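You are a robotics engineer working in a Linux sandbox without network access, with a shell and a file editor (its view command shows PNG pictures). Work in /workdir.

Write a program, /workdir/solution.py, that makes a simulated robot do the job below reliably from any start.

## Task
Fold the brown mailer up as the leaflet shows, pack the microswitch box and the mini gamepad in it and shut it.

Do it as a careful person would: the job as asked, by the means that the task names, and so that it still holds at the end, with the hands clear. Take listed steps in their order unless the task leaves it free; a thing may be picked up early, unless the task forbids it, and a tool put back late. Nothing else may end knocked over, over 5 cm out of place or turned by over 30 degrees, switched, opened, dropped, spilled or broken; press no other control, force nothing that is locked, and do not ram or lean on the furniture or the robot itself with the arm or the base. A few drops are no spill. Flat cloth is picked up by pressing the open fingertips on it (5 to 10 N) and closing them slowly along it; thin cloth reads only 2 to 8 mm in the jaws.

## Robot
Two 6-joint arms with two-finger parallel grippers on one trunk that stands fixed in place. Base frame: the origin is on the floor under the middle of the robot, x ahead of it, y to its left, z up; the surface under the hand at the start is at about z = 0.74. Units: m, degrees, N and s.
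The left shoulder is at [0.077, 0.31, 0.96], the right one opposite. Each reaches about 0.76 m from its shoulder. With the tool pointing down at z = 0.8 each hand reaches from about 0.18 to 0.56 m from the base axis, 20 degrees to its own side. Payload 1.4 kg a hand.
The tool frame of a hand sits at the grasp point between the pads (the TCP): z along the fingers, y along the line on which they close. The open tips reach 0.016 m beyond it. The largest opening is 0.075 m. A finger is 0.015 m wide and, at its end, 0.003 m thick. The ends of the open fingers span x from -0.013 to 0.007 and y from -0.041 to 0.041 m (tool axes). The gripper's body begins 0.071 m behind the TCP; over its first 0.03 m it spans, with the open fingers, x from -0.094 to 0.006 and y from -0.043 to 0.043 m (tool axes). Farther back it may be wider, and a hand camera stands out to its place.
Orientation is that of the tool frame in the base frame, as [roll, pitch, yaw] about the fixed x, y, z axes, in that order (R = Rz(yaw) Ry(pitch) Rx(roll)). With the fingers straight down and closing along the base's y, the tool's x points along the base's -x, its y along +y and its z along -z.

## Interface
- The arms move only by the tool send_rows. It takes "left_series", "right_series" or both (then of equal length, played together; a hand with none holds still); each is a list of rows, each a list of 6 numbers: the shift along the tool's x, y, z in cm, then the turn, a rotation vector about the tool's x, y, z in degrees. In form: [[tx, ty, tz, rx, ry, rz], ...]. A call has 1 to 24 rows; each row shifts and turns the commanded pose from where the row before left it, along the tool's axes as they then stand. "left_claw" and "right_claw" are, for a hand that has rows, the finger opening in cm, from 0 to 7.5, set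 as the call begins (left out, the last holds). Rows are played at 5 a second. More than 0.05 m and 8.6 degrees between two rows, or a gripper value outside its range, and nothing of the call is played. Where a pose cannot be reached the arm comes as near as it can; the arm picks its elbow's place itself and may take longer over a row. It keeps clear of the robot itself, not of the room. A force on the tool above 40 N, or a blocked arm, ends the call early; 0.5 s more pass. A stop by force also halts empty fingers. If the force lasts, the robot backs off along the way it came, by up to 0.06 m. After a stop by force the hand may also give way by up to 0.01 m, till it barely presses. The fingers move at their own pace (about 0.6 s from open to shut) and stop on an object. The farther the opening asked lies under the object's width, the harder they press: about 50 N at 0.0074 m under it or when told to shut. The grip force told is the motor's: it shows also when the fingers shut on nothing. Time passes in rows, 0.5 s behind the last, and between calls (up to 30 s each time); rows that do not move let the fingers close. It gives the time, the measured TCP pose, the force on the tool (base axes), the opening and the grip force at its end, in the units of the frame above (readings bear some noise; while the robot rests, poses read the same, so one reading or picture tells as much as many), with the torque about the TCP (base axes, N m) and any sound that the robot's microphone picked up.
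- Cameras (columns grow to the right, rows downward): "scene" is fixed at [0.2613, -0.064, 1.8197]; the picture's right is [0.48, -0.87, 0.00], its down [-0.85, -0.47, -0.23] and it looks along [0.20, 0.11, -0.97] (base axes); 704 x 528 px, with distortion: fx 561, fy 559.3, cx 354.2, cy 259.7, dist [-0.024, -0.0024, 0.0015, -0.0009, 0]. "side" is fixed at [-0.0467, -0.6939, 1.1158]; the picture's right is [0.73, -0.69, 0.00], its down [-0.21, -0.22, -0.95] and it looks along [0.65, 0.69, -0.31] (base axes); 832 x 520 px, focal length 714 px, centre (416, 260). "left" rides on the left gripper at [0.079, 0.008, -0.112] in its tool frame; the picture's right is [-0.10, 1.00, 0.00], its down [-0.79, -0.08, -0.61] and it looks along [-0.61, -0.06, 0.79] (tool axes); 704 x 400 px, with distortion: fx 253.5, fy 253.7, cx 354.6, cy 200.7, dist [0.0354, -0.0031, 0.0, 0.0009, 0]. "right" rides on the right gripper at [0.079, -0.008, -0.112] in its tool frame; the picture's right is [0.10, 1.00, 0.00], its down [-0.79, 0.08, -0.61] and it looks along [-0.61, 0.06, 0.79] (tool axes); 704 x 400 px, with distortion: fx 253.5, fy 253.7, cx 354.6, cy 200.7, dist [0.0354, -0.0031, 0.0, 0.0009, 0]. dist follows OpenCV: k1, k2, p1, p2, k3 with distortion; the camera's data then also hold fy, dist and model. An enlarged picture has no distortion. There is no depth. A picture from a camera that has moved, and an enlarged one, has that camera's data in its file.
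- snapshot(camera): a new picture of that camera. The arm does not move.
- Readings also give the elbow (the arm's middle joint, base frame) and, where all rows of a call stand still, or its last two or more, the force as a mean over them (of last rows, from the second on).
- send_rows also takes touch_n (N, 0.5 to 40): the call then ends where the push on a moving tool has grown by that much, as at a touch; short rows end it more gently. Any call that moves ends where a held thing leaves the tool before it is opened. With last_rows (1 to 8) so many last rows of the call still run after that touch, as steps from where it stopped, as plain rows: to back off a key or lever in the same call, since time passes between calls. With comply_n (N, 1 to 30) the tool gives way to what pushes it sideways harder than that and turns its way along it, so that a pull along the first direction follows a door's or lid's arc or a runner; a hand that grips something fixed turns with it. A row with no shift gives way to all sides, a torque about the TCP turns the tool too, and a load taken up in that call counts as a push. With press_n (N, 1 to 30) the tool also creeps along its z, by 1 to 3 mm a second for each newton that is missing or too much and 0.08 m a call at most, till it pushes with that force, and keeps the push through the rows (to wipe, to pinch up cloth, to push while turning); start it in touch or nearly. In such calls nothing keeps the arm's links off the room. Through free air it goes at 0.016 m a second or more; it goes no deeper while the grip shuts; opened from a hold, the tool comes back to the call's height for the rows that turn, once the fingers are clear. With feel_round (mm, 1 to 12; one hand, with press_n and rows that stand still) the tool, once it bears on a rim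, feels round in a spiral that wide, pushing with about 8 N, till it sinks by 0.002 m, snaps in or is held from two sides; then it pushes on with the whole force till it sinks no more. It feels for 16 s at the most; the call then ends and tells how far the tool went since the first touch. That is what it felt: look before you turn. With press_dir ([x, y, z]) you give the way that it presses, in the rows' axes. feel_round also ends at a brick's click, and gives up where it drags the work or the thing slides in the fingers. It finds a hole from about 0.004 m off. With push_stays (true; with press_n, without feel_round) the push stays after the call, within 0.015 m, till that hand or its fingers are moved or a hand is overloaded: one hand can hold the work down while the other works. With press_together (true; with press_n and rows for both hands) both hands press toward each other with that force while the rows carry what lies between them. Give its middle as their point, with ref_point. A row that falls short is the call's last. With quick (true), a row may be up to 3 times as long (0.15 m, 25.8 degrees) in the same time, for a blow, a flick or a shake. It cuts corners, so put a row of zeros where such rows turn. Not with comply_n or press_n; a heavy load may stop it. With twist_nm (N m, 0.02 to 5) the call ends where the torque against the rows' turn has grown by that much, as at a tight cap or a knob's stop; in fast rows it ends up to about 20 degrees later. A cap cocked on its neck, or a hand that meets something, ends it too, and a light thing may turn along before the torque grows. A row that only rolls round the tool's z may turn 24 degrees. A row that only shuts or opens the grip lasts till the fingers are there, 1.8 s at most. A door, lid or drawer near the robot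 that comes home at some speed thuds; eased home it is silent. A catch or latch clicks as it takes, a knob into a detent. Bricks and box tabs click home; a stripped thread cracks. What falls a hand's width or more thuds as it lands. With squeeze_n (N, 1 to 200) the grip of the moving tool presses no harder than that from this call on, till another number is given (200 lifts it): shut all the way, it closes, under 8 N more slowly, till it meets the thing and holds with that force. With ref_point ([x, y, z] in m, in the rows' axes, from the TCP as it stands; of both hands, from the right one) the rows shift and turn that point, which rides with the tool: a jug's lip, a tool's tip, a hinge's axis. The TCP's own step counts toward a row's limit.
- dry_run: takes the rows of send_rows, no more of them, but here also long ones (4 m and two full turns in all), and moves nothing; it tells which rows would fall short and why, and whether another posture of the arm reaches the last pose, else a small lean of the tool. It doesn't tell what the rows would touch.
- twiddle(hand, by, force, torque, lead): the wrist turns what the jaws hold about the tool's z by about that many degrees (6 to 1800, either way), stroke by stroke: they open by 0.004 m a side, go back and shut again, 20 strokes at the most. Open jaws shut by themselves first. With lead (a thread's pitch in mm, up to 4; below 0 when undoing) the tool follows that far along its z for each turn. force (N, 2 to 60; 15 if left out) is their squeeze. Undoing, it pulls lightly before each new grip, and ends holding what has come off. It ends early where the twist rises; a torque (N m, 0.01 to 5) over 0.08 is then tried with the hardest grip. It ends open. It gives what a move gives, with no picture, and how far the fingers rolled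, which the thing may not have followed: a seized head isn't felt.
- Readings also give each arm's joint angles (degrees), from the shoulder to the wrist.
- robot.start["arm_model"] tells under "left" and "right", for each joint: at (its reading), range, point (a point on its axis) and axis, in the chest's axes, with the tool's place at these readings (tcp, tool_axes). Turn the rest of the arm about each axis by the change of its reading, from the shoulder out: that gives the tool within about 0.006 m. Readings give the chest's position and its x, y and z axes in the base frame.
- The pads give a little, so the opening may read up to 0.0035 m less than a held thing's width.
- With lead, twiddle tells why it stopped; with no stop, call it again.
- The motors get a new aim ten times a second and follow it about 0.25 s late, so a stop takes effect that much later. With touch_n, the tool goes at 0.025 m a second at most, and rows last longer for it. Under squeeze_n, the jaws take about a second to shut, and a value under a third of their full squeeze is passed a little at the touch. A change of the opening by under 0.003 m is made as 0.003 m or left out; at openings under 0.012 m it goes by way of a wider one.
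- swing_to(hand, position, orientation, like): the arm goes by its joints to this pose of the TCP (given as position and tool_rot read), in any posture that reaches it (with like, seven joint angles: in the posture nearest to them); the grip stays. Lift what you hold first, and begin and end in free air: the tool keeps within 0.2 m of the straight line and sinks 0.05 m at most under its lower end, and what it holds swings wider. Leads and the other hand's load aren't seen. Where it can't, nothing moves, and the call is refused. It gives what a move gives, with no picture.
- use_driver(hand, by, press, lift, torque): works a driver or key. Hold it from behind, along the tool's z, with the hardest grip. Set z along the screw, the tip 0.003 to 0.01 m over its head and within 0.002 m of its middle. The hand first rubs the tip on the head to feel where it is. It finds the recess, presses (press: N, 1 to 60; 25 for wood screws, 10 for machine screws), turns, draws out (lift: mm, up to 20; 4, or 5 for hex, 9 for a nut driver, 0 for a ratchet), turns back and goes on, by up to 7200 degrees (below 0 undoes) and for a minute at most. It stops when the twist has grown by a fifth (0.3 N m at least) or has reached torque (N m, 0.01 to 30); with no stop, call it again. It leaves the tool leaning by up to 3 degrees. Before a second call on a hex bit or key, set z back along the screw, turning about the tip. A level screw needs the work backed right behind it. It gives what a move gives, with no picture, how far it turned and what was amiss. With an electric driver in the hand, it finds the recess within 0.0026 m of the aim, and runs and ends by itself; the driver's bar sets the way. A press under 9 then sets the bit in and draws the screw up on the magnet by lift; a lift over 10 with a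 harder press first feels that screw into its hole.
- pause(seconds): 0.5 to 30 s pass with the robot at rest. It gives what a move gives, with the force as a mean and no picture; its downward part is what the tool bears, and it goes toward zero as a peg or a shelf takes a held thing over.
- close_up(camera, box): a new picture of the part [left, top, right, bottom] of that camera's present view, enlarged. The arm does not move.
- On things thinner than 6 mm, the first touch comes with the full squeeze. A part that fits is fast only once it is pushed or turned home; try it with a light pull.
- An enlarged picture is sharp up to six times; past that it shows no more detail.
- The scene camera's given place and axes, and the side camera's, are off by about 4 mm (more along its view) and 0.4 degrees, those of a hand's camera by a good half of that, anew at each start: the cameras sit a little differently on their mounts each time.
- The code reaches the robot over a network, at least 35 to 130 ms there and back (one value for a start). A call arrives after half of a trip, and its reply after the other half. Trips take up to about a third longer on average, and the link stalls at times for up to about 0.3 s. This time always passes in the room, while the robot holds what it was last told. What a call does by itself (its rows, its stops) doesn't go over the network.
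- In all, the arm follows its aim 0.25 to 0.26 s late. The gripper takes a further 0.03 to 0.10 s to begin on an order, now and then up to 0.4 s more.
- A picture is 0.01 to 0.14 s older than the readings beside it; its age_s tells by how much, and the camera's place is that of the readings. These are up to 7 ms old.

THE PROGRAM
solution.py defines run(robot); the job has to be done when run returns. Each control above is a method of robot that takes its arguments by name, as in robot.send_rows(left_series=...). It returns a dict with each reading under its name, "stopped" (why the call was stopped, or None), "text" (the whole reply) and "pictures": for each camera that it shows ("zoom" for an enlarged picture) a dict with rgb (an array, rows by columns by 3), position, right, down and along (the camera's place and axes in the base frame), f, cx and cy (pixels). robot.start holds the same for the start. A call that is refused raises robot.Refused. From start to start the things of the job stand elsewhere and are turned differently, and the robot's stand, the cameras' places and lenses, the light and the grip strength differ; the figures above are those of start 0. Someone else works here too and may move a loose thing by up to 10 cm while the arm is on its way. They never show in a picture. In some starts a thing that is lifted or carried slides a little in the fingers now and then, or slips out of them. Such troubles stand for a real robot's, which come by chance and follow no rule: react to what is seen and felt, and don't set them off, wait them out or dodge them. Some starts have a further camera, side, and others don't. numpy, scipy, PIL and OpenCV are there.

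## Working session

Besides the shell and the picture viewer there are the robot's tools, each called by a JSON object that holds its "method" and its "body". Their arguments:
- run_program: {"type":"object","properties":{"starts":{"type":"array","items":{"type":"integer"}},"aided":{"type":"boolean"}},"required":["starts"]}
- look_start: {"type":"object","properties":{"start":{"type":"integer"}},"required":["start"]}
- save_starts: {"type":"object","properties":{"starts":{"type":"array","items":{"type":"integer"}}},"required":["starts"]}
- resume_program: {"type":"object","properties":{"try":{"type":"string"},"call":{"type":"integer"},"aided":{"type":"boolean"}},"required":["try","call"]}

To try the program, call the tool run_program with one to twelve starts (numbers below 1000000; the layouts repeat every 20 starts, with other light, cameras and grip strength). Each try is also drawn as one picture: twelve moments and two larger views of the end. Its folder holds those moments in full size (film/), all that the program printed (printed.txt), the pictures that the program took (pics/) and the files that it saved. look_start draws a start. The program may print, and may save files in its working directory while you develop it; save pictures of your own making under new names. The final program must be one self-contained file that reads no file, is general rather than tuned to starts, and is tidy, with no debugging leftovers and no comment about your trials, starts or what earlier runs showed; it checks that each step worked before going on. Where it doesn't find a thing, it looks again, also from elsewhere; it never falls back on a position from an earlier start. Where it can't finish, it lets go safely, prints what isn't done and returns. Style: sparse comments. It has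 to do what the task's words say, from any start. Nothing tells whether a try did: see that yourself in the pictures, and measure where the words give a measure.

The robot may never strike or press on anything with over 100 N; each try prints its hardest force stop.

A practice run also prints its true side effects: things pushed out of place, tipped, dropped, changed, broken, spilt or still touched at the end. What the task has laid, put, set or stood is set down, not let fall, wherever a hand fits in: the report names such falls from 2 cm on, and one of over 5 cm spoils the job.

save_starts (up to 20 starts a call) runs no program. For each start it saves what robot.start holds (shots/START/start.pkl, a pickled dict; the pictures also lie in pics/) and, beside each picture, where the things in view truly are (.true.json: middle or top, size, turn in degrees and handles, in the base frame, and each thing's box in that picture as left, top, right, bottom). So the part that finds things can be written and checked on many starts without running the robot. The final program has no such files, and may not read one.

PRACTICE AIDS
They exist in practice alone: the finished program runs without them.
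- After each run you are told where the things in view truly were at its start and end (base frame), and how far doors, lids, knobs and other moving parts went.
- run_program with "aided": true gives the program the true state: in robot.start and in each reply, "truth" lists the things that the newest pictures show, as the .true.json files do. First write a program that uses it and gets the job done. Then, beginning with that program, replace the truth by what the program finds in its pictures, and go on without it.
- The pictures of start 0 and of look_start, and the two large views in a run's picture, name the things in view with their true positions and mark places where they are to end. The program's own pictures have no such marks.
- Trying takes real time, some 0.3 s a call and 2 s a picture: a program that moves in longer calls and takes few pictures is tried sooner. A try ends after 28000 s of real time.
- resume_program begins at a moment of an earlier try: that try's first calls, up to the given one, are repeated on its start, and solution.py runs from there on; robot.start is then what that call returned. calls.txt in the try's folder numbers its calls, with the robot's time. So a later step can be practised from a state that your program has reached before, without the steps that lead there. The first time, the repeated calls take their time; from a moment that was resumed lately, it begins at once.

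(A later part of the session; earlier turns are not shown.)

```bash
cd /workdir; cat > tmp/geo.py <<'E'
import json,pickle,numpy as np,glob,collections
acc=collections.defaultdict(lambda: collections.defaultdict(list))
for s in range(20):
    T={}
    for f in glob.glob(f'shots/{s}/pics/*.true.json'):
        for t in json.load(open(f))['things']: T[t['name']]=t
    m=T['brown mailer'];c=np.array(m['centre']);a=np.radians(m['yaw'])
    R=np.array([[np.cos(a),-np.sin(a),0],[np.sin(a),np.cos(a),0],[0,0,1]])
    for n,t in T.items():
        if not n.startswith('brown mailer '):continue
        for k in ('centre','pivot','top'):
            if k in t: acc[n][k].append(R.T@(np.array(t[k])-c))
        if 'handles' in t: acc[n]['h'].append(R.T@(np.array(t['handles'][0])-c))
        if 'axis' in t: acc[n]['axis'].append(R.T@np.array(t['axis'])/1000)
        if 'shut_open' in t: acc[n]['so'].append(np.array(t['shut_open']+[t['now']])/1000)
for n in sorted(acc):
    print(n[13:].ljust(18),' '.join(f'{k}={np.round(np.mean(v,0)*1000,1)}' for k,v in acc[n].items()))
E
python3 tmp/geo.py
cat > solution.py <<'E'
import numpy as np
from PIL import Image
def run(robot):
    print([a for a in dir(robot) if not a.startswith('_')])
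    r=robot.close_up(camera='scene',box=[200,10,420,160])
    r=robot.close_up(camera='scene',box=[215,25,315,110])
    r=robot.close_up(camera='scene',box=[310,25,410,110])
    r=robot.close_up(camera='scene',box=[215,70,365,150])
    r=robot.close_up(camera='scene',box=[230,170,450,360])
    print(r['text'])
    print({k:v for k,v in r['pictures']['zoom'].items() if k!='rgb'})
E
```

```text
back wall          centre=[ 0.1 81.2  0. ] pivot=[ 0.  51.5  0. ] axis=[1. 0. 0.] so=[90.  0.  0.]
front wall         centre=[  0.  -80.6   0. ] pivot=[  0.  -51.5   0. ] axis=[-1. -0.  0.] so=[90.  0.  0.]
inside             top=[-0.  4.  2.]
left back ear      centre=[-107.5   79.5    0. ] pivot=[-84.8  81.7   0. ] h=[-124.3   75.7    0. ] axis=[-0.  1.  0.] so=[90.  0.  0.]
left front ear     centre=[-107.3  -79.6    0. ] pivot=[-84.8 -81.8   0. ] h=[-124.3  -75.9    0. ] axis=[-0.  1.  0.] so=[90.  0.  0.]
left inner wall    centre=[-1.828e+02 -1.000e-01  0.000e+00] pivot=[-1.541e+02  1.000e-01  0.000e+00] h=[-2.041e+02 -1.000e-01  0.000e+00] axis=[-0.  1.  0.] so=[90.  0.  0.]
left lid wing      centre=[-98.  160.9   0. ] pivot=[-76.6 159.    0. ] h=[-118.7  170.8    0. ] axis=[0. 1. 0.] so=[90.  0.  0.]
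left outer wall    centre=[-1.18e+02 -1.00e-01  0.00e+00] pivot=[-88.2   0.    0. ] axis=[-0.  1.  0.] so=[90.  0.  0.]
left wall top      centre=[-1.508e+02 -1.000e-01  0.000e+00] pivot=[-1.473e+02 -1.000e-01  0.000e+00] axis=[-0.  1.  0.] so=[90.  0.  0.]
lid                centre=[ -0.3 160.6   0. ] pivot=[ -0.2 110.6   0. ] axis=[1. 0. 0.] so=[90.  0.  0.]
right back ear     centre=[107.4  79.6   0. ] pivot=[84.7 81.6  0. ] h=[124.4  75.6   0. ] axis=[ 0. -1.  0.] so=[90.  0.  0.]
right front ear    centre=[107.5 -79.4   0. ] pivot=[ 84.9 -81.8   0. ] h=[124.4 -75.8   0. ] axis=[-0. -1.  0.] so=[90.  0.  0.]
right inner wall   centre=[182.8   0.    0. ] pivot=[ 1.542e+02 -1.000e-01  0.000e+00] h=[ 2.041e+02 -1.000e-01  0.000e+00] axis=[-0. -1.  0.] so=[90.  0.  0.]
right lid wing     centre=[ 98.3 160.8   0. ] pivot=[ 76.8 159.    0. ] h=[119.  170.7   0. ] axis=[ 0. -1.  0.] so=[90.  0.  0.]
right outer wall   centre=[118.1   0.2   0. ] pivot=[88.3  0.1  0. ] axis=[ 0. -1.  0.] so=[90.  0.  0.]
right wall top     centre=[1.509e+02 1.000e-01 0.000e+00] pivot=[147.4  -0.    0. ] axis=[ 0. -1.  0.] so=[90.  0.  0.]
tuck flap          centre=[ -2.2 235.7   0. ] pivot=[ -2.  209.8   0. ] h=[ -2.1 253.6   0. ] axis=[1. 0. 0.] so=[90.  0.  0.]
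```

{"method": "run_program", "body": {"starts": [1]}}

```text
start 1: the program ran to its end; ended at 1 s after 5 calls; force stops 0; side effects: none; picture: runs/002_start1/film.png
truly, at the start (base frame, m): brown mailer middle [0.431, 0.042, 0.741], turned -82.0 degrees; microswitch box middle [0.471, -0.23, 0.748], turned -154.0 degrees; brown mailer inside top [0.435, 0.043, 0.743], turned -82.0 degrees; mini gamepad middle [0.57, 0.373, 0.748], turned -156.0 degrees; brown mailer left inner wall middle [0.405, 0.223, 0.741], turned to -0.0 degrees (shut 90.0, open 0.0); brown mailer right inner wall middle [0.456, -0.139, 0.741], turned to -0.0 degrees (shut 90.0, open 0.0); brown mailer left wall top middle [0.409, 0.191, 0.741], turned to -0.0 degrees (shut 90.0, open 0.0)
truly, at the end (base frame, m): brown mailer middle [0.431, 0.042, 0.741], turned -82.0 degrees; microswitch box middle [0.471, -0.23, 0.748], turned -154.0 degrees; brown mailer inside top [0.435, 0.043, 0.743], turned -82.0 degrees; mini gamepad middle [0.57, 0.373, 0.748], turned -156.0 degrees; brown mailer left inner wall middle [0.405, 0.223, 0.741], turned to -0.0 degrees (shut 90.0, open 0.0); brown mailer right inner wall middle [0.456, -0.139, 0.741], turned to -0.0 degrees (shut 90.0, open 0.0); brown mailer left wall top middle [0.409, 0.191, 0.741], turned to -0.0 degrees (shut 90.0, open 0.0)
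truly, parts that move: brown mailer left inner wall turns from 90 (shut) to 0 (open) degrees: -0 at the start, -0 to -0 on the way, -0 at the end; brown mailer right inner wall turns from 90 (shut) to 0 (open) degrees: -0 at the start, -0 to -0 on the way, -0 at the end; brown mailer left wall top turns from 90 (shut) to 0 (open) degrees: -0 at the start, -0 to -0 on the way, -0 at the end
['Refused', 'start']
2.75 times; it has an f, cx and cy of its own
{'position': array([0.1838, 0.0708, 1.8588]), 'right': array([-0.2087, -0.978 ,  0.    ]), 'down': array([-0.9403,  0.2006, -0.2751]), 'along': array([ 0.269 , -0.0574, -0.9614]), 'f': 1397.3, 'cx': 390.9, 'cy': 248.0, 'age_s': 0.081}
```

```bash
cd /workdir; ls -R runs; cat runs/002_start1/calls.txt; python3 -c "
from PIL import Image
import glob
fs=sorted(glob.glob('runs/002_start1/pics/*zoom*.png'));print(fs,[Image.open(f).size for f in fs])
W=Image.new('RGB',(1408,1056))
for i,f in enumerate(fs[:4]): W.paste(Image.open(f),((i%2)*704,(i//2)*528))
W.save('tmp/a.png')
"
```

```text
runs:
002_start1

runs/002_start1:
calls.txt
film
film.png
pics
printed.txt
solution.py

runs/002_start1/film:
00_0s.png
01_0s.png
02_0s.png
03_0s.png
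04_0s.png
05_0s.png
06_1s.png
07_1s.png
08_1s.png
09_1s.png
10_1s.png
11_1s.png

runs/002_start1/pics:
000_left.json
000_left.png
000_right.json
000_right.png
000_scene.json
000_scene.png
000_side.json
000_side.png
001_zoom.json
001_zoom.png
002_zoom.json
002_zoom.png
003_zoom.json
003_zoom.png
004_zoom.json
004_zoom.png
005_zoom.json
005_zoom.png
1 0.1 s close_up
2 0.2 s close_up
3 0.4 s close_up
4 0.5 s close_up
5 0.6 s close_up
['runs/002_start1/pics/001_zoom.png', 'runs/002_start1/pics/002_zoom.png', 'runs/002_start1/pics/003_zoom.png', 'runs/002_start1/pics/004_zoom.png', 'runs/002_start1/pics/005_zoom.png'] [(704, 525), (704, 525), (704, 525), (704, 525), (704, 525)]
```

View /workdir/tmp/a.png

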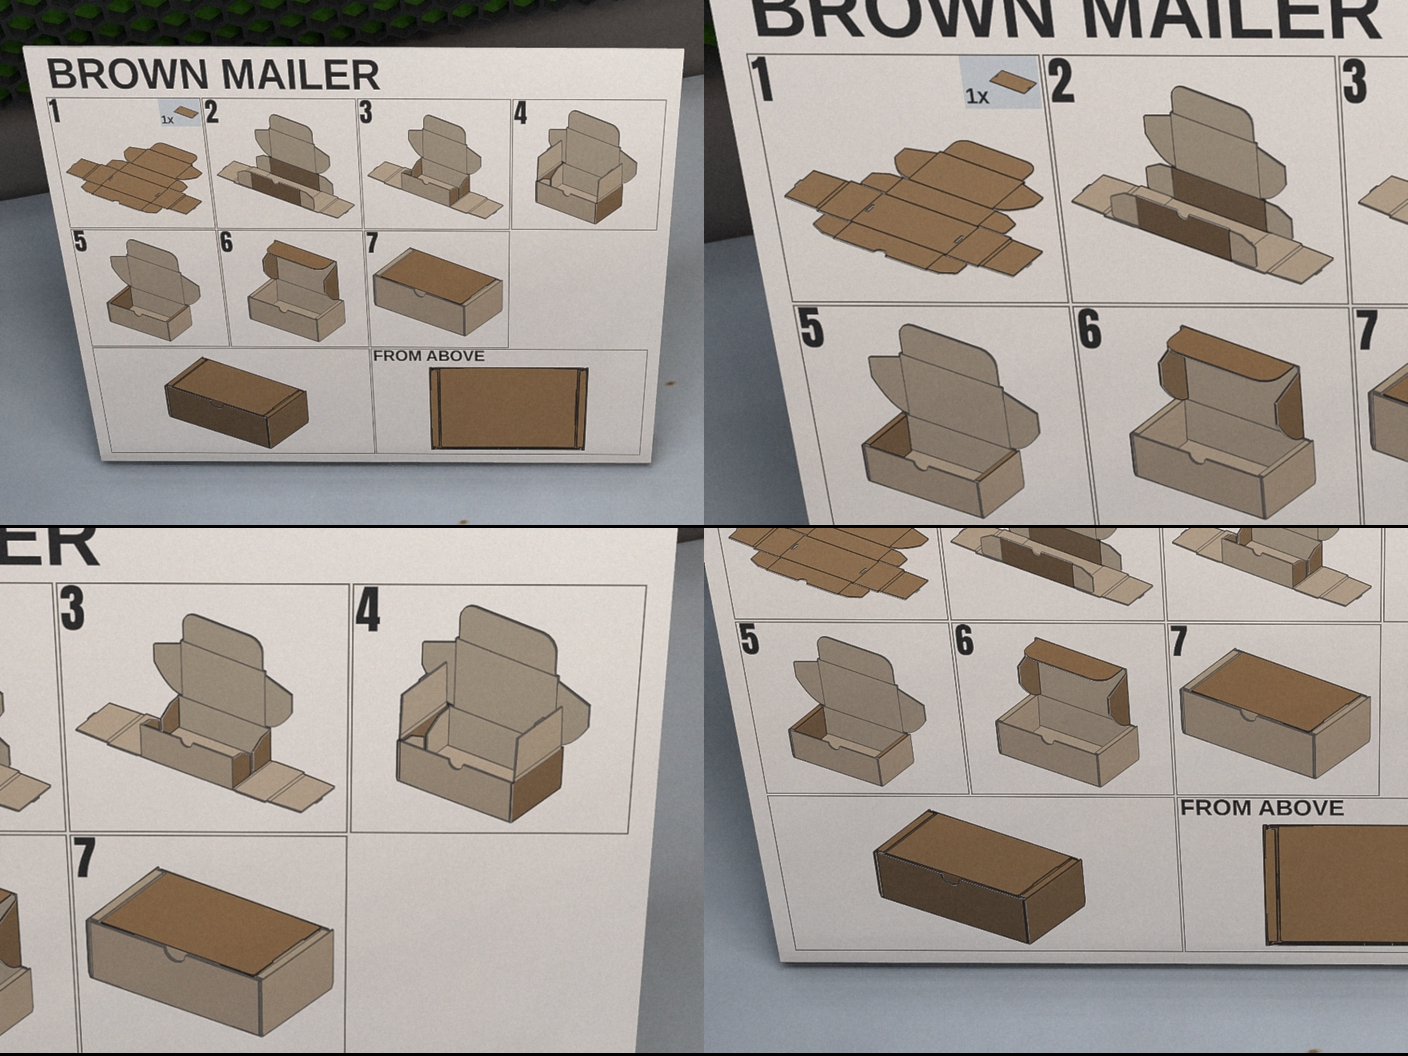

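View /workdir/runs/002_start1/pics/005_zoom.png

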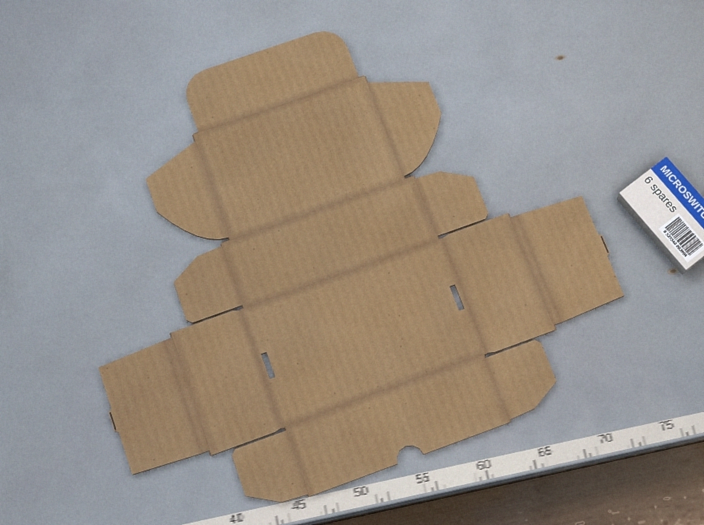

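```bash
cd /workdir; pip list 2>/dev/null | head -30; which gcc g++ cc; cat runs/002_start1/pics/005_zoom.json; cat > tmp/rect.py <<'E'
import json,numpy as np,cv2
c=json.load(open('runs/002_start1/pics/005_zoom.json'));im=cv2.imread('runs/002_start1/pics/005_zoom.png')
a=np.radians(-82);R=np.array([[np.cos(a),-np.sin(a),0],[np.sin(a),np.cos(a),0],[0,0,1]]);o=np.array([.431,.042,.743])
s=2.5
X,Y=np.meshgrid(np.arange(-240,240,1/s),np.arange(290,-130,-1/s))
P=np.stack([X,Y,0*X],-1)/1000@R.T+o-np.array(c['position'])
z=P@c['along'];u=c['f']*(P@c['right'])/z+c['cx'];v=c['f']*(P@c['down'])/z+c['cy']
out=cv2.remap(im,u.astype('f4'),v.astype('f4'),cv2.INTER_CUBIC)
cv2.imwrite('tmp/a.png',out)
E
python3 tmp/rect.py
```

```text
{"position": [0.1838, 0.0708, 1.8588], "right": [-0.2087, -0.978, 0.0], "down": [-0.9403, 0.2006, -0.2751], "along": [0.269, -0.0574, -0.9614], "f": 1397.3, "cx": 390.9, "cy": 248.0, "age_s": 0.081}which: no gcc in (/usr/local/sbin:/usr/local/bin:/usr/sbin:/usr/bin:/sbin:/bin)
which: no g++ in (/usr/local/sbin:/usr/local/bin:/usr/sbin:/usr/bin:/sbin:/bin)
which: no cc in (/usr/local/sbin:/usr/local/bin:/usr/sbin:/usr/bin:/sbin:/bin)
```

View /workdir/tmp/a.png

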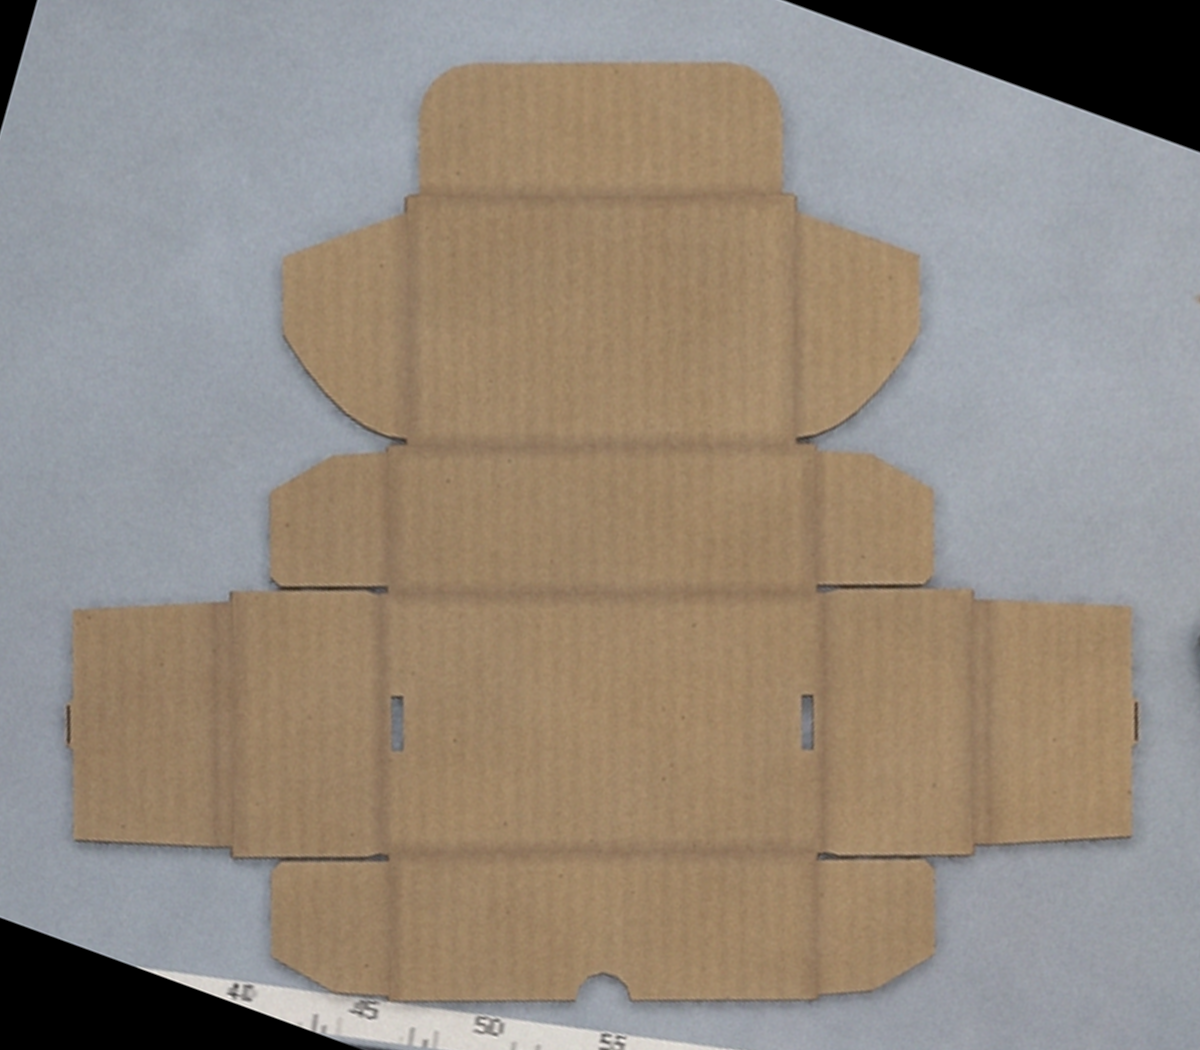

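```bash
cd /workdir; mkdir -p dev; cat > dev/lib0.py <<'E'
import json, pickle, time
import numpy as np
import cv2
from scipy.spatial.transform import Rotation as Rot
np.set_printoptions(precision=4, suppress=True, linewidth=160)
def rpy(a): return Rot.from_euler('xyz', a, degrees=True).as_matrix()
def rv(v): return Rot.from_rotvec(v, degrees=True).as_matrix()
def Rx(a): return rv([a,0,0])
def Ry(a): return rv([0,a,0])
def Rz(a): return rv([0,0,a])
def lg(R): return Rot.from_matrix(R).as_rotvec(degrees=True)
DOWN=np.diag([-1.,1,-1])
class Bot:
    def __init__(s, robot):
        s.r=robot; s.last=robot.start
        s.cmd={h:s.pose(h) for h in ('left','right')}
    def pose(s,h): return np.array(s.last[h+'_position'],float), rpy(s.last[h+'_tool_rot'])
    def rows(s,h,way,step,turn):
        p,R=s.cmd[h]; out=[]
        for q,Q in way:
            q=np.array(q,float); w=lg(R.T@Q)
            n=max(1,int(np.ceil(max(np.linalg.norm(q-p)/step,np.linalg.norm(w)/turn)-1e-6)))
            d=(q-p)/n
            for i in range(n):
                out.append(list(R.T@d*100)+list(w/n)); R=R@rv(w/n); p=p+d
        return out
    def go(s,left=None,right=None,step=.03,turn=8,lc=None,rc=None,**kw):
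        ways={h:w for h,w in (('left',left),('right',right)) if w is not None}
        ways={h:([w] if isinstance(w,tuple) else w) for h,w in ways.items()}
        rows={h:s.rows(h,w,step,turn) for h,w in ways.items()}
        n=max(map(len,rows.values()))
        for h in rows: rows[h]+=[[0.]*6]*(n-len(rows[h]))
        for i in range(0,n,24):
            a={h+'_series':[[float(x) for x in r] for r in v[i:i+24]] for h,v in rows.items()}
            if lc is not None: a['left_claw']=lc
            if rc is not None: a['right_claw']=rc
            s.last=s.r.send_rows(**a,**kw)
            if s.last['stopped']:
                print('STOP',s.last['stopped'])
                for h in ways: s.cmd[h]=s.pose(h)
                return s.last
        for h,w in ways.items(): s.cmd[h]=(np.array(w[-1][0],float),w[-1][1])
        return s.last
    def rep(s,h,tag=''):
        p,R=s.pose(h);q,Q=s.cmd[h]
        print(tag,h,'p',p,'err mm',np.round((p-q)*1e3,1),'deg',np.round(lg(R@Q.T),1),'F',s.last[h+'_ft_force'],'w',s.last[h+'_width'],'t',s.last['t'])
def project(c,P):
    d=np.asarray(P,float)-c['position']; z=d@c['along']
    x=d@c['right']/z; y=d@c['down']/z
    if c.get('dist') is not None:
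        k1,k2,p1,p2,k3=c['dist']; r=x*x+y*y; k=1+r*(k1+r*(k2+r*k3))
        x,y=x*k+2*p1*x*y+p2*(r+2*x*x),y*k+p1*(r+2*y*y)+2*p2*x*y
    return np.stack([c['f']*x+c['cx'],c.get('fy',c['f'])*y+c['cy']],-1)
def zoom(bot,cam,P,size):
    c=bot.r.start['pictures'][cam]; u,v=project(c,P); H,W=c['rgb'].shape[:2]
    w=size*c['f']/((np.array(P)-c['position'])@c['along'])/2; h=w*H/W
    return bot.r.close_up(camera=cam,box=[int(max(0,u-w)),int(max(0,v-h)),int(min(W,u+w)),int(min(H,v+h))])
E
cat > dev/e1.py <<'E'
def run(robot):
    b=Bot(robot)
    print([t['name'] for t in robot.start.get('truth',[])] if isinstance(robot.start.get('truth'),list) else robot.start.get('truth'))
    t0=time.time()
    r=b.go(right=([.33,-.2,.85],DOWN)); print(r['text'], list(r), list(r['pictures']), time.time()-t0)
    b.rep('right')
    zoom(b,'side',[.35,-.2,.91],.4)
    b.go(right=b.cmd['right']); b.rep('right')
    b.go(right=b.cmd['right'],rc=0); b.rep('right')
    c=robot.start['pictures']['side']; d=np.array([.33,-.2,.85])-c['position']; a=np.degrees(np.arctan2(d[1],d[0]));print(a)
    for yaw in (a,a-90):
        for cl in (0,7.5):
            b.go(right=([.33,-.2,.95],Rz(yaw)@DOWN),rc=cl); b.rep('right')
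            zoom(b,'side',[.33,-.2,1.01],.35)
    robot.snapshot(camera='right')
    b.go(right=([.33,-.2,.95],DOWN),rc=0); b.rep('right')
    robot.snapshot(camera='right')
    for dx in (.002,.002,.002,.002,-.002,-.002,-.002,-.002):
        b.go(right=(b.cmd['right'][0]+[dx,0,0],DOWN)); b.rep('right','x')
    for dx in (.002,.002,.002,.002,-.002,-.002,-.002,-.002):
        b.go(right=(b.cmd['right'][0]+[0,dx,0],DOWN)); b.rep('right','y')
    for dx in (.002,.002,.002,.002,-.002,-.002,-.002,-.002):
        b.go(right=(b.cmd['right'][0]+[0,0,dx],DOWN)); b.rep('right','z')
    print(time.time()-t0)
E
cat dev/lib0.py dev/e1.py > solution.py
```

```text
(no output)
```

{"method": "run_program", "body": {"starts": [1], "aided": true}}

```text
start 1: the program ran to its end; ended at 37 s after 39 calls; force stops 0; side effects: none; picture: runs/003_start1/film.png
truly, at the start (base frame, m): brown mailer middle [0.431, 0.042, 0.741], turned -82.0 degrees; microswitch box middle [0.471, -0.23, 0.748], turned -154.0 degrees; brown mailer inside top [0.435, 0.043, 0.743], turned -82.0 degrees; mini gamepad middle [0.57, 0.373, 0.748], turned -156.0 degrees; brown mailer left inner wall middle [0.405, 0.223, 0.741], turned to -0.0 degrees (shut 90.0, open 0.0); brown mailer right inner wall middle [0.456, -0.139, 0.741], turned to -0.0 degrees (shut 90.0, open 0.0); brown mailer left wall top middle [0.409, 0.191, 0.741], turned to -0.0 degrees (shut 90.0, open 0.0)
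truly, at the end (base frame, m): brown mailer middle [0.431, 0.042, 0.741], turned -82.0 degrees; microswitch box middle [0.471, -0.23, 0.748], turned -154.0 degrees; brown mailer inside top [0.435, 0.043, 0.743], turned -82.0 degrees; mini gamepad middle [0.57, 0.373, 0.748], turned -156.0 degrees; brown mailer right front ear middle [0.367, -0.076, 0.741], turned to -0.0 degrees (shut 90.0, open 0.0); brown mailer right inner wall middle [0.456, -0.139, 0.741], turned to -0.0 degrees (shut 90.0, open 0.0); brown mailer right wall top middle [0.452, -0.107, 0.741], turned to -0.0 degrees (shut 90.0, open 0.0); brown mailer right outer wall middle [0.447, -0.075, 0.741], turned to -0.0 degrees (shut 90.0, open 0.0); brown mailer front wall middle [0.351, 0.031, 0.741], turned to 0.0 degrees (shut 90.0, open 0.0); brown mailer right back ear middle [0.525, -0.053, 0.741], turned to 0.0 degrees (shut 90.0, open 0.0); brown mailer back wall middle [0.511, 0.053, 0.741], turned to -0.0 degrees (shut 90.0, open 0.0); brown mailer right lid wing middle [0.604, -0.033, 0.741], turned to 0.0 degrees (shut 90.0, open 0.0); brown mailer left front ear middle [0.337, 0.137, 0.741], turned to -0.0 degrees (shut 90.0, open 0.0); brown mailer left outer wall middle [0.414, 0.159, 0.741], turned to -0.0 degrees (shut 90.0, open 0.0); brown mailer left inner wall middle [0.405, 0.223, 0.741], turned to -0.0 degrees (shut 90.0, open 0.0); brown mailer lid middle [0.59, 0.065, 0.741], turned to -0.0 degrees (shut 90.0, open 0.0)
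truly, parts that move: brown mailer left inner wall turns from 90 (shut) to 0 (open) degrees: -0 at the start, -0 to -0 on the way, -0 at the end; brown mailer right inner wall turns from 90 (shut) to 0 (open) degrees: -0 at the start, -0 to -0 on the way, -0 at the end; brown mailer left wall top turns from 90 (shut) to 0 (open) degrees: -0 at the start, -0 to -0 on the way, -0 at the end; brown mailer right front ear turns from 90 (shut) to 0 (open) degrees: -0 at the start, -0 to -0 on the way, -0 at the end; brown mailer right wall top turns from 90 (shut) to 0 (open) degrees: -0 at the start, -0 to -0 on the way, -0 at the end; brown mailer right outer wall turns from 90 (shut) to 0 (open) degrees: -0 at the start, -0 to -0 on the way, -0 at the end; brown mailer front wall turns from 90 (shut) to 0 (open) degrees: 0 at the start, 0 to 0 on the way, 0 at the end; brown mailer right back ear turns from 90 (shut) to 0 (open) degrees: 0 at the start, 0 to 0 on the way, 0 at the end
 p [ 0.3364 -0.1992  0.9499] err mm [ 0.4  0.8 -0.1] deg [ 0.1 -0.1  0.2] F [-1.4, -0.8, -0.6] w 0.0 t 19.4
x right p [ 0.3376 -0.1991  0.9498] err mm [-0.4  0.9 -0.2] deg [ 0.1 -0.1  0.2] F [-3.3, -1.4, -1.7] w 0.0 t 20.2
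x right p [ 0.3378 -0.1989  0.9499] err mm [ 1.8  1.1 -0.1] deg [ 0.1 -0.2  0.2] F [-0.2, 1.0, 0.4] w 0.0 t 21.1
x right p [ 0.3359 -0.1994  0.9488] err mm [ 1.9  0.6 -1.2] deg [-0.   0.1  0.2] F [2.5, 0.4, 1.1] w 0.0 t 21.9
x right p [ 0.3341 -0.1995  0.9486] err mm [ 2.1  0.5 -1.4] deg [-0.   0.2  0.3] F [1.3, 0.8, -0.9] w 0.0 t 22.7
x right p [ 0.3312 -0.2006  0.9486] err mm [ 1.2 -0.6 -1.4] deg [-0.1  0.4  0.3] F [3.0, -0.4, 0.5] w 0.0 t 23.5
y right p [ 0.331  -0.1992  0.9485] err mm [ 1.  -1.2 -1.5] deg [-0.1  0.4  0.2] F [0.6, 0.4, -0.5] w 0.0 t 24.4
y right p [ 0.33   -0.1965  0.9487] err mm [ 0.  -0.5 -1.3] deg [-0.1  0.4  0.2] F [-1.2, 0.2, -1.0] w 0.0 t 25.2
y right p [ 0.3299 -0.1948  0.9487] err mm [-0.1 -0.8 -1.3] deg [-0.   0.4  0.2] F [-0.8, -1.3, -0.1] w 0.0 t 26.0
y right p [ 0.3301 -0.1933  0.9491] err mm [ 0.1 -1.3 -0.9] deg [-0.2  0.1  0.2] F [5.1, 0.2, 0.5] w 0.0 t 26.9
y right p [ 0.3303 -0.1941  0.9491] err mm [ 0.3 -0.1 -0.9] deg [-0.1  0.2  0.1] F [0.9, 1.0, 0.3] w 0.0 t 27.7
y right p [ 0.3303 -0.1948  0.9491] err mm [ 0.3  1.2 -0.9] deg [-0.1  0.2  0.1] F [0.8, 1.4, 1.3] w 0.0 t 28.5
y right p [ 0.3308 -0.1968  0.9496] err mm [ 0.8  1.2 -0.4] deg [-0.1  0.2  0. ] F [0.4, 0.9, -0.4] w 0.0 t 29.3
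y right p [ 0.3304 -0.1983  0.9494] err mm [ 0.4  1.7 -0.6] deg [-0.1  0.2  0.1] F [2.1, 0.4, 0.5] w 0.0 t 30.1
z right p [ 0.3306 -0.1995  0.9494] err mm [ 0.6  0.5 -2.6] deg [-0.1  0.2  0.1] F [0.1, 1.0, -0.6] w 0.0 t 31.0
z right p [ 0.3297 -0.1994  0.9506] err mm [-0.3  0.6 -3.4] deg [-0.2  0.3  0.1] F [-0.7, 0.4, -0.5] w 0.0 t 31.8
z right p [ 0.3307 -0.1991  0.9534] err mm [ 0.7  0.9 -2.6] deg [-0.1  0.2  0.1] F [0.1, 1.6, -1.3] w 0.0 t 32.6
z right p [ 0.3299 -0.1997  0.9547] err mm [-0.1  0.3 -3.3] deg [-0.1  0.3  0.2] F [-3.7, -1.3, -3.8] w 0.0 t 33.5
z right p [ 0.331  -0.1996  0.9548] err mm [ 1.   0.4 -1.2] deg [-0.1  0.1  0.1] F [1.1, 0.4, -0.4] w 0.0 t 34.3
z right p [ 0.3298 -0.2003  0.9536] err mm [-0.2 -0.3 -0.4] deg [-0.1  0.3  0.1] F [3.6, 1.9, 1.1] w 0.0 t 35.1
z right p [ 0.3293 -0.1992  0.9519] err mm [-0.7  0.8 -0.1] deg [-0.1  0.2  0.3] F [4.2, 0.4, 0.7] w 0.0 t 36.0
z right p [ 0.3288 -0.1997  0.9502] err mm [-1.2  0.3  0.2] deg [-0.2  0.4  0.2] F [2.0, 0.4, 0.2] w 0.0 t 36.8
36.778424978256226
```

```bash
cd /workdir; head -c 4500 runs/003_start1/printed.txt; ls runs/003_start1/pics | grep png | tr '\n' ' '; cat > tmp/m.py <<'E'
import sys,glob
from PIL import Image
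out=sys.argv[1];cols=int(sys.argv[2]);w=int(sys.argv[3]);fs=sys.argv[4:]
ims=[Image.open(f).convert('RGB') for f in fs]
ims=[i.resize((w,int(i.height*w/i.width)),Image.LANCZOS) for i in ims]
h=max(i.height for i in ims)
W=Image.new('RGB',(w*cols,h*((len(ims)+cols-1)//cols)))
for k,i in enumerate(ims): W.paste(i,((k%cols)*w,(k//cols)*h))
W.save(out)
E
python3 tmp/m.py tmp/a.png 2 700 $(ls runs/003_start1/pics/*zoom.png | tail -4)
```

```text
['brown mailer', 'microswitch box', 'brown mailer inside', 'mini gamepad', 'brown mailer left inner wall', 'brown mailer right inner wall', 'brown mailer left wall top']
t: 2.6
left_position: [0.2425, 0.4877, 1.021]
left_tool_rot: [178.6, -0.1, -179.8]
left_ft_force: [0.1, 0.1, -0.3]
left_ft_torque: [-0.03, 0.01, -0.01]
left_width: 0.0749
left_finger_force: 0.0
left_joint angles: [-39.0, 4.7, 0.0, 90.4, 84.1, 91.1, -38.8]
left_elbow: [0.092, 0.3263, 1.223]
right_position: [0.3304, -0.2007, 0.8504]
right_tool_rot: [-180.0, -0.2, -179.8]
right_ft_force: [-4.8, -3.7, 1.4]
right_ft_torque: [-0.02, 0.02, 0.07]
right_width: 0.0749
right_finger_force: 0.1
right_joint angles: [17.6, 19.4, 0.0, 112.4, 48.4, 90.0, 17.4]
right_elbow: [0.163, -0.267, 1.2091]
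right joints allow a turn about the tool's z of: [100.0, -140.0]
chest position: [-0.0001, 0.0002, 0.9601]
chest axes: [[1.0, 0.0, 0.0], [0.0, 1.0, 0.0], [0.0, 0.0, 1.0]] ['stopped', 'text', 't', 'left_position', 'left_tool_rot', 'left_ft_force', 'left_ft_torque', 'left_width', 'left_finger_force', 'left_joint angles', 'left_elbow', 'right_position', 'right_tool_rot', 'right_ft_force', 'right_ft_torque', 'right_width', 'right_finger_force', 'right_joint angles', 'right_elbow', "right joints allow a turn about the tool's z of", 'chest position', 'chest axes', 'truth', 'pictures'] [] 2.1221365928649902
 right p [ 0.3304 -0.2007  0.8504] err mm [ 0.4 -0.7  0.4] deg [-0.   0.2  0.2] F [-4.8, -3.7, 1.4] w 0.0749 t 2.6
 right p [ 0.3303 -0.2009  0.8506] err mm [ 0.3 -0.9  0.6] deg [-0.   0.2  0.2] F [-0.8, -1.1, -0.5] w 0.0749 t 3.6
 right p [ 0.3318 -0.1994  0.8496] err mm [ 1.8  0.6 -0.4] deg [0. 0. 0.] F [0.5, 0.0, 0.2] w 0.0 t 4.8
132.19719966097296
 right p [ 0.3314 -0.1988  0.9497] err mm [ 1.4  1.2 -0.3] deg [ 0.1 -0.1  0.1] F [4.3, 2.9, -0.5] w 0.0 t 8.8
 right p [ 0.3299 -0.2001  0.9492] err mm [-0.1 -0.1 -0.8] deg [0.  0.1 0.1] F [-2.9, 0.8, -1.8] w 0.0749 t 10.2
 right p [ 0.3305 -0.1997  0.9507] err mm [0.5 0.3 0.7] deg [ 0.1 -0.4  0.5] F [1.3, -0.7, 0.9] w 0.0 t 13.3
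 right p [ 0.3304 -0.2002  0.9498] err mm [ 0.4 -0.2 -0.2] deg [-0.  -0.1  0.2] F [0.4, -0.1, -0.2] w 0.0749 t 14.7
 right p [ 0.3292 -0.2004  0.9497] err mm [-0.8 -0.4 -0.3] deg [-0.   0.3  0.3] F [-1.6, -0.7, -1.3] w 0.0 t 16.8
x right p [ 0.3316 -0.1999  0.9507] err mm [-0.4  0.1  0.7] deg [ 0.1 -0.2  0.4] F [-1.5, -0.2, -0.7] w 0.0 t 17.8
x right p [ 0.3338 -0.1992  0.9508] err mm [-0.2  0.8  0.8] deg [ 0.1 -0.2  0.4] F [-2.8, -0.7, -1.5] w 0.0 t 18.6
x right p [ 0.3364 -0.1992  0.9499] err mm [ 0.4  0.8 -0.1] deg [ 0.1 -0.1  0.2] F [-1.4, -0.8, -0.6] w 0.0 t 19.4
x right p [ 0.3376 -0.1991  0.9498] err mm [-0.4  0.9 -0.2] deg [ 0.1 -0.1  0.2] F [-3.3, -1.4, -1.7] w 0.0 t 20.2
x right p [ 0.3378 -0.1989  0.9499] err mm [ 1.8  1.1 -0.1] deg [ 0.1 -0.2  0.2] F [-0.2, 1.0, 0.4] w 0.0 t 21.1
x right p [ 0.3359 -0.1994  0.9488] err mm [ 1.9  0.6 -1.2] deg [-0.   0.1  0.2] F [2.5, 0.4, 1.1] w 0.0 t 21.9
x right p [ 0.3341 -0.1995  0.9486] err mm [ 2.1  0.5 -1.4] deg [-0.   0.2  0.3] F [1.3, 0.8, -0.9] w 0.0 t 22.7
x right p [ 0.3312 -0.2006  0.9486] err mm [ 1.2 -0.6 -1.4] deg [-0.1  0.4  0.3] F [3.0, -0.4, 0.5] w 0.0 t 23.5
y right p [ 0.331  -0.1992  0.9485] err mm [ 1.  -1.2 -1.5] deg [-0.1  0.4  0.2] F [0.6, 0.4, -0.5] w 0.0 t 24.4
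y right p [ 0.33   -0.1965  0.9487] err mm [ 0.  -0.5 -1.3] deg [-0.1  0.4  0.2] F [-1.2, 0.2, -1.0] w 0.0 t 25.2
y right p [ 0.3299 -0.1948  0.9487] err mm [-0.1 -0.8 -1.3] deg [-0.   0.4  0.2] F [-0.8, -1.3, -0.1] w 0.0 t 26.0
y right p [ 0.3301 -0.1933  0.9491] err mm [ 0.1 -1.3 -0.9] deg [-0.2  0.1  0.2] F [5.1, 0.2, 0.5] w 0.0 t 26.9
y right p [ 0.3303 -0.1941  0.9491] err mm [ 0.3 -0.1 -0.9] deg [-0.1  0.2  0.1] F [0.9, 1.0, 0.3] w 0.0 t 27.7
y right p [ 0.3303 -0.1948  0.9491] err mm [ 0.3  1.2 -0.9] deg [-0.1  0.2  0.1] F [0.8, 1.4, 1.3] w 0.0 t 28.5
y right p [ 0.3308 -0.1968  0.9496] err mm [ 0.8  1.2 -0.4] deg [-0.1  0.2  0. ] F [0.4, 0.9, -0.4] w 0.0 t 29.3
y right p [ 0.3304 -0.1983  0.9494] err mm [ 0.4  1.7 -0.6] deg [-0.1  0.2  0.1] F [2.1, 0.4, 0.5] w 0.0 t 30.1
z right p [ 0.3306 -0.1995  0.9494] err mm [ 0.6  0.5 -2.6] deg [-0.1  0.2  0.1] F [0.1, 1.0, -0.6] w 0.0 t 31.0
z right p [ 0.3297 -0.1994  0.9506] err mm [-0.3  0.6 -3.4] deg [-0.2  0.3  0.1] F [-0.7, 0.4, -0.5] w 0.0 t 31.8
z right p [ 0.3307 -0.1991  0.9534] err mm [ 0.7  0.9 -2.6] deg [-0.1  0.2  0.1] F [0.1, 1.6, -1.3] w 0.0 t 32.6
z right p [ 0.3299 -0.1997  0.9547] err mm [-0.1  0.3 -3.3] deg 000_left.png 000_right.png 000_scene.png 000_side.png 002_zoom.png 007_zoom.png 009_zoom.png 011_zoom.png 014_zoom.png 015_right.png 017_right.png 
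```

View /workdir/tmp/a.png

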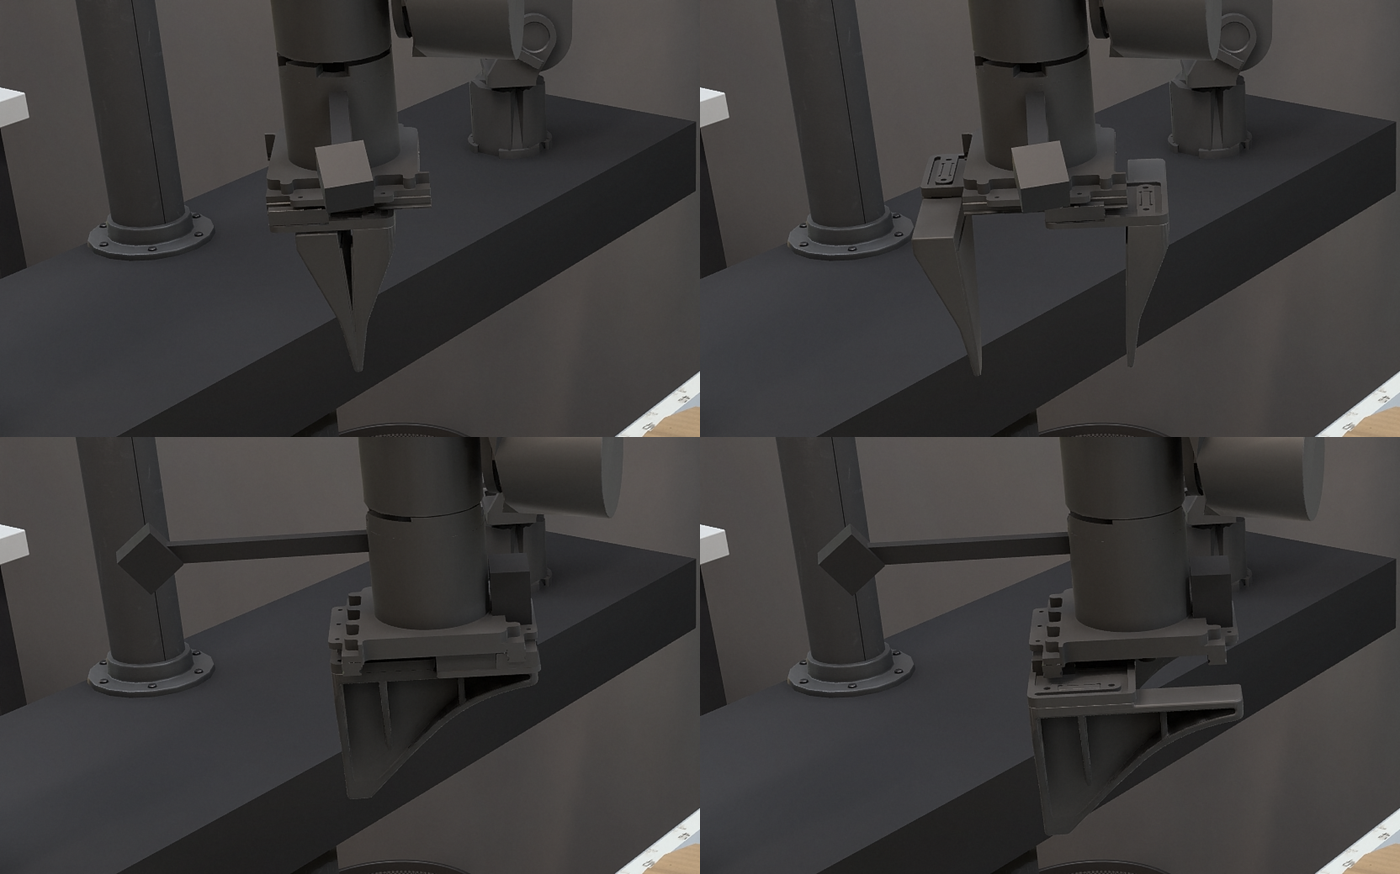

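```bash
cd /workdir; cat > tmp/rect2.py <<'E'
import json,numpy as np,cv2,sys
sys.path.insert(0,'dev')
from lib0 import *
def load(f):
    c=json.load(open(f+'.json'));c={k:(np.array(v) if isinstance(v,list) else v) for k,v in c.items()};c['rgb']=cv2.imread(f+'.png');return c
outs=[]
for f,yaw,ax,off in (('011',42.2,0,0),('007',132.2,1,.006)):
    c=load(f'runs/003_start1/pics/{f}_zoom');R=Rz(yaw)@DOWN;o=np.array([.3305,-.1997,.95])
    s=4
    A,Z=np.meshgrid(np.arange(-110,100,1/s) if ax==0 else np.arange(-60,60,1/s),np.arange(-160,30,1/s))
    P=np.zeros(A.shape+(3,));P[...,ax]=A/1000;P[...,2]=Z/1000;P[...,1-ax]=off
    uv=project(c,P@R.T+o).astype('f4');im=cv2.remap(c['rgb'],uv[...,0],uv[...,1],cv2.INTER_CUBIC)
    im=np.clip(im*2.2,0,255).astype('u1')
    a0=A[0,0]
    for a in range(-100,100,20):
        x=int((a-a0)*s);cv2.line(im,(x,0),(x,im.shape[0]),(0,200,255) if a==0 else (0,120,0),1);cv2.putText(im,str(a),(x,12),0,.4,(0,255,255))
    for z in range(-140,30,20):
        y=int((z+160)*s);cv2.line(im,(0,y),(im.shape[1],y),(0,200,255) if z==0 else (0,120,0),1);cv2.putText(im,str(z),(0,y),0,.4,(0,255,255))
    outs.append(im)
cv2.imwrite('tmp/a.png',np.hstack(outs))
E
python3 tmp/rect2.py; python3 tmp/m.py tmp/b.png 2 704 runs/003_start1/pics/015_right.png runs/003_start1/pics/017_right.png
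```

```text
(no output)
```

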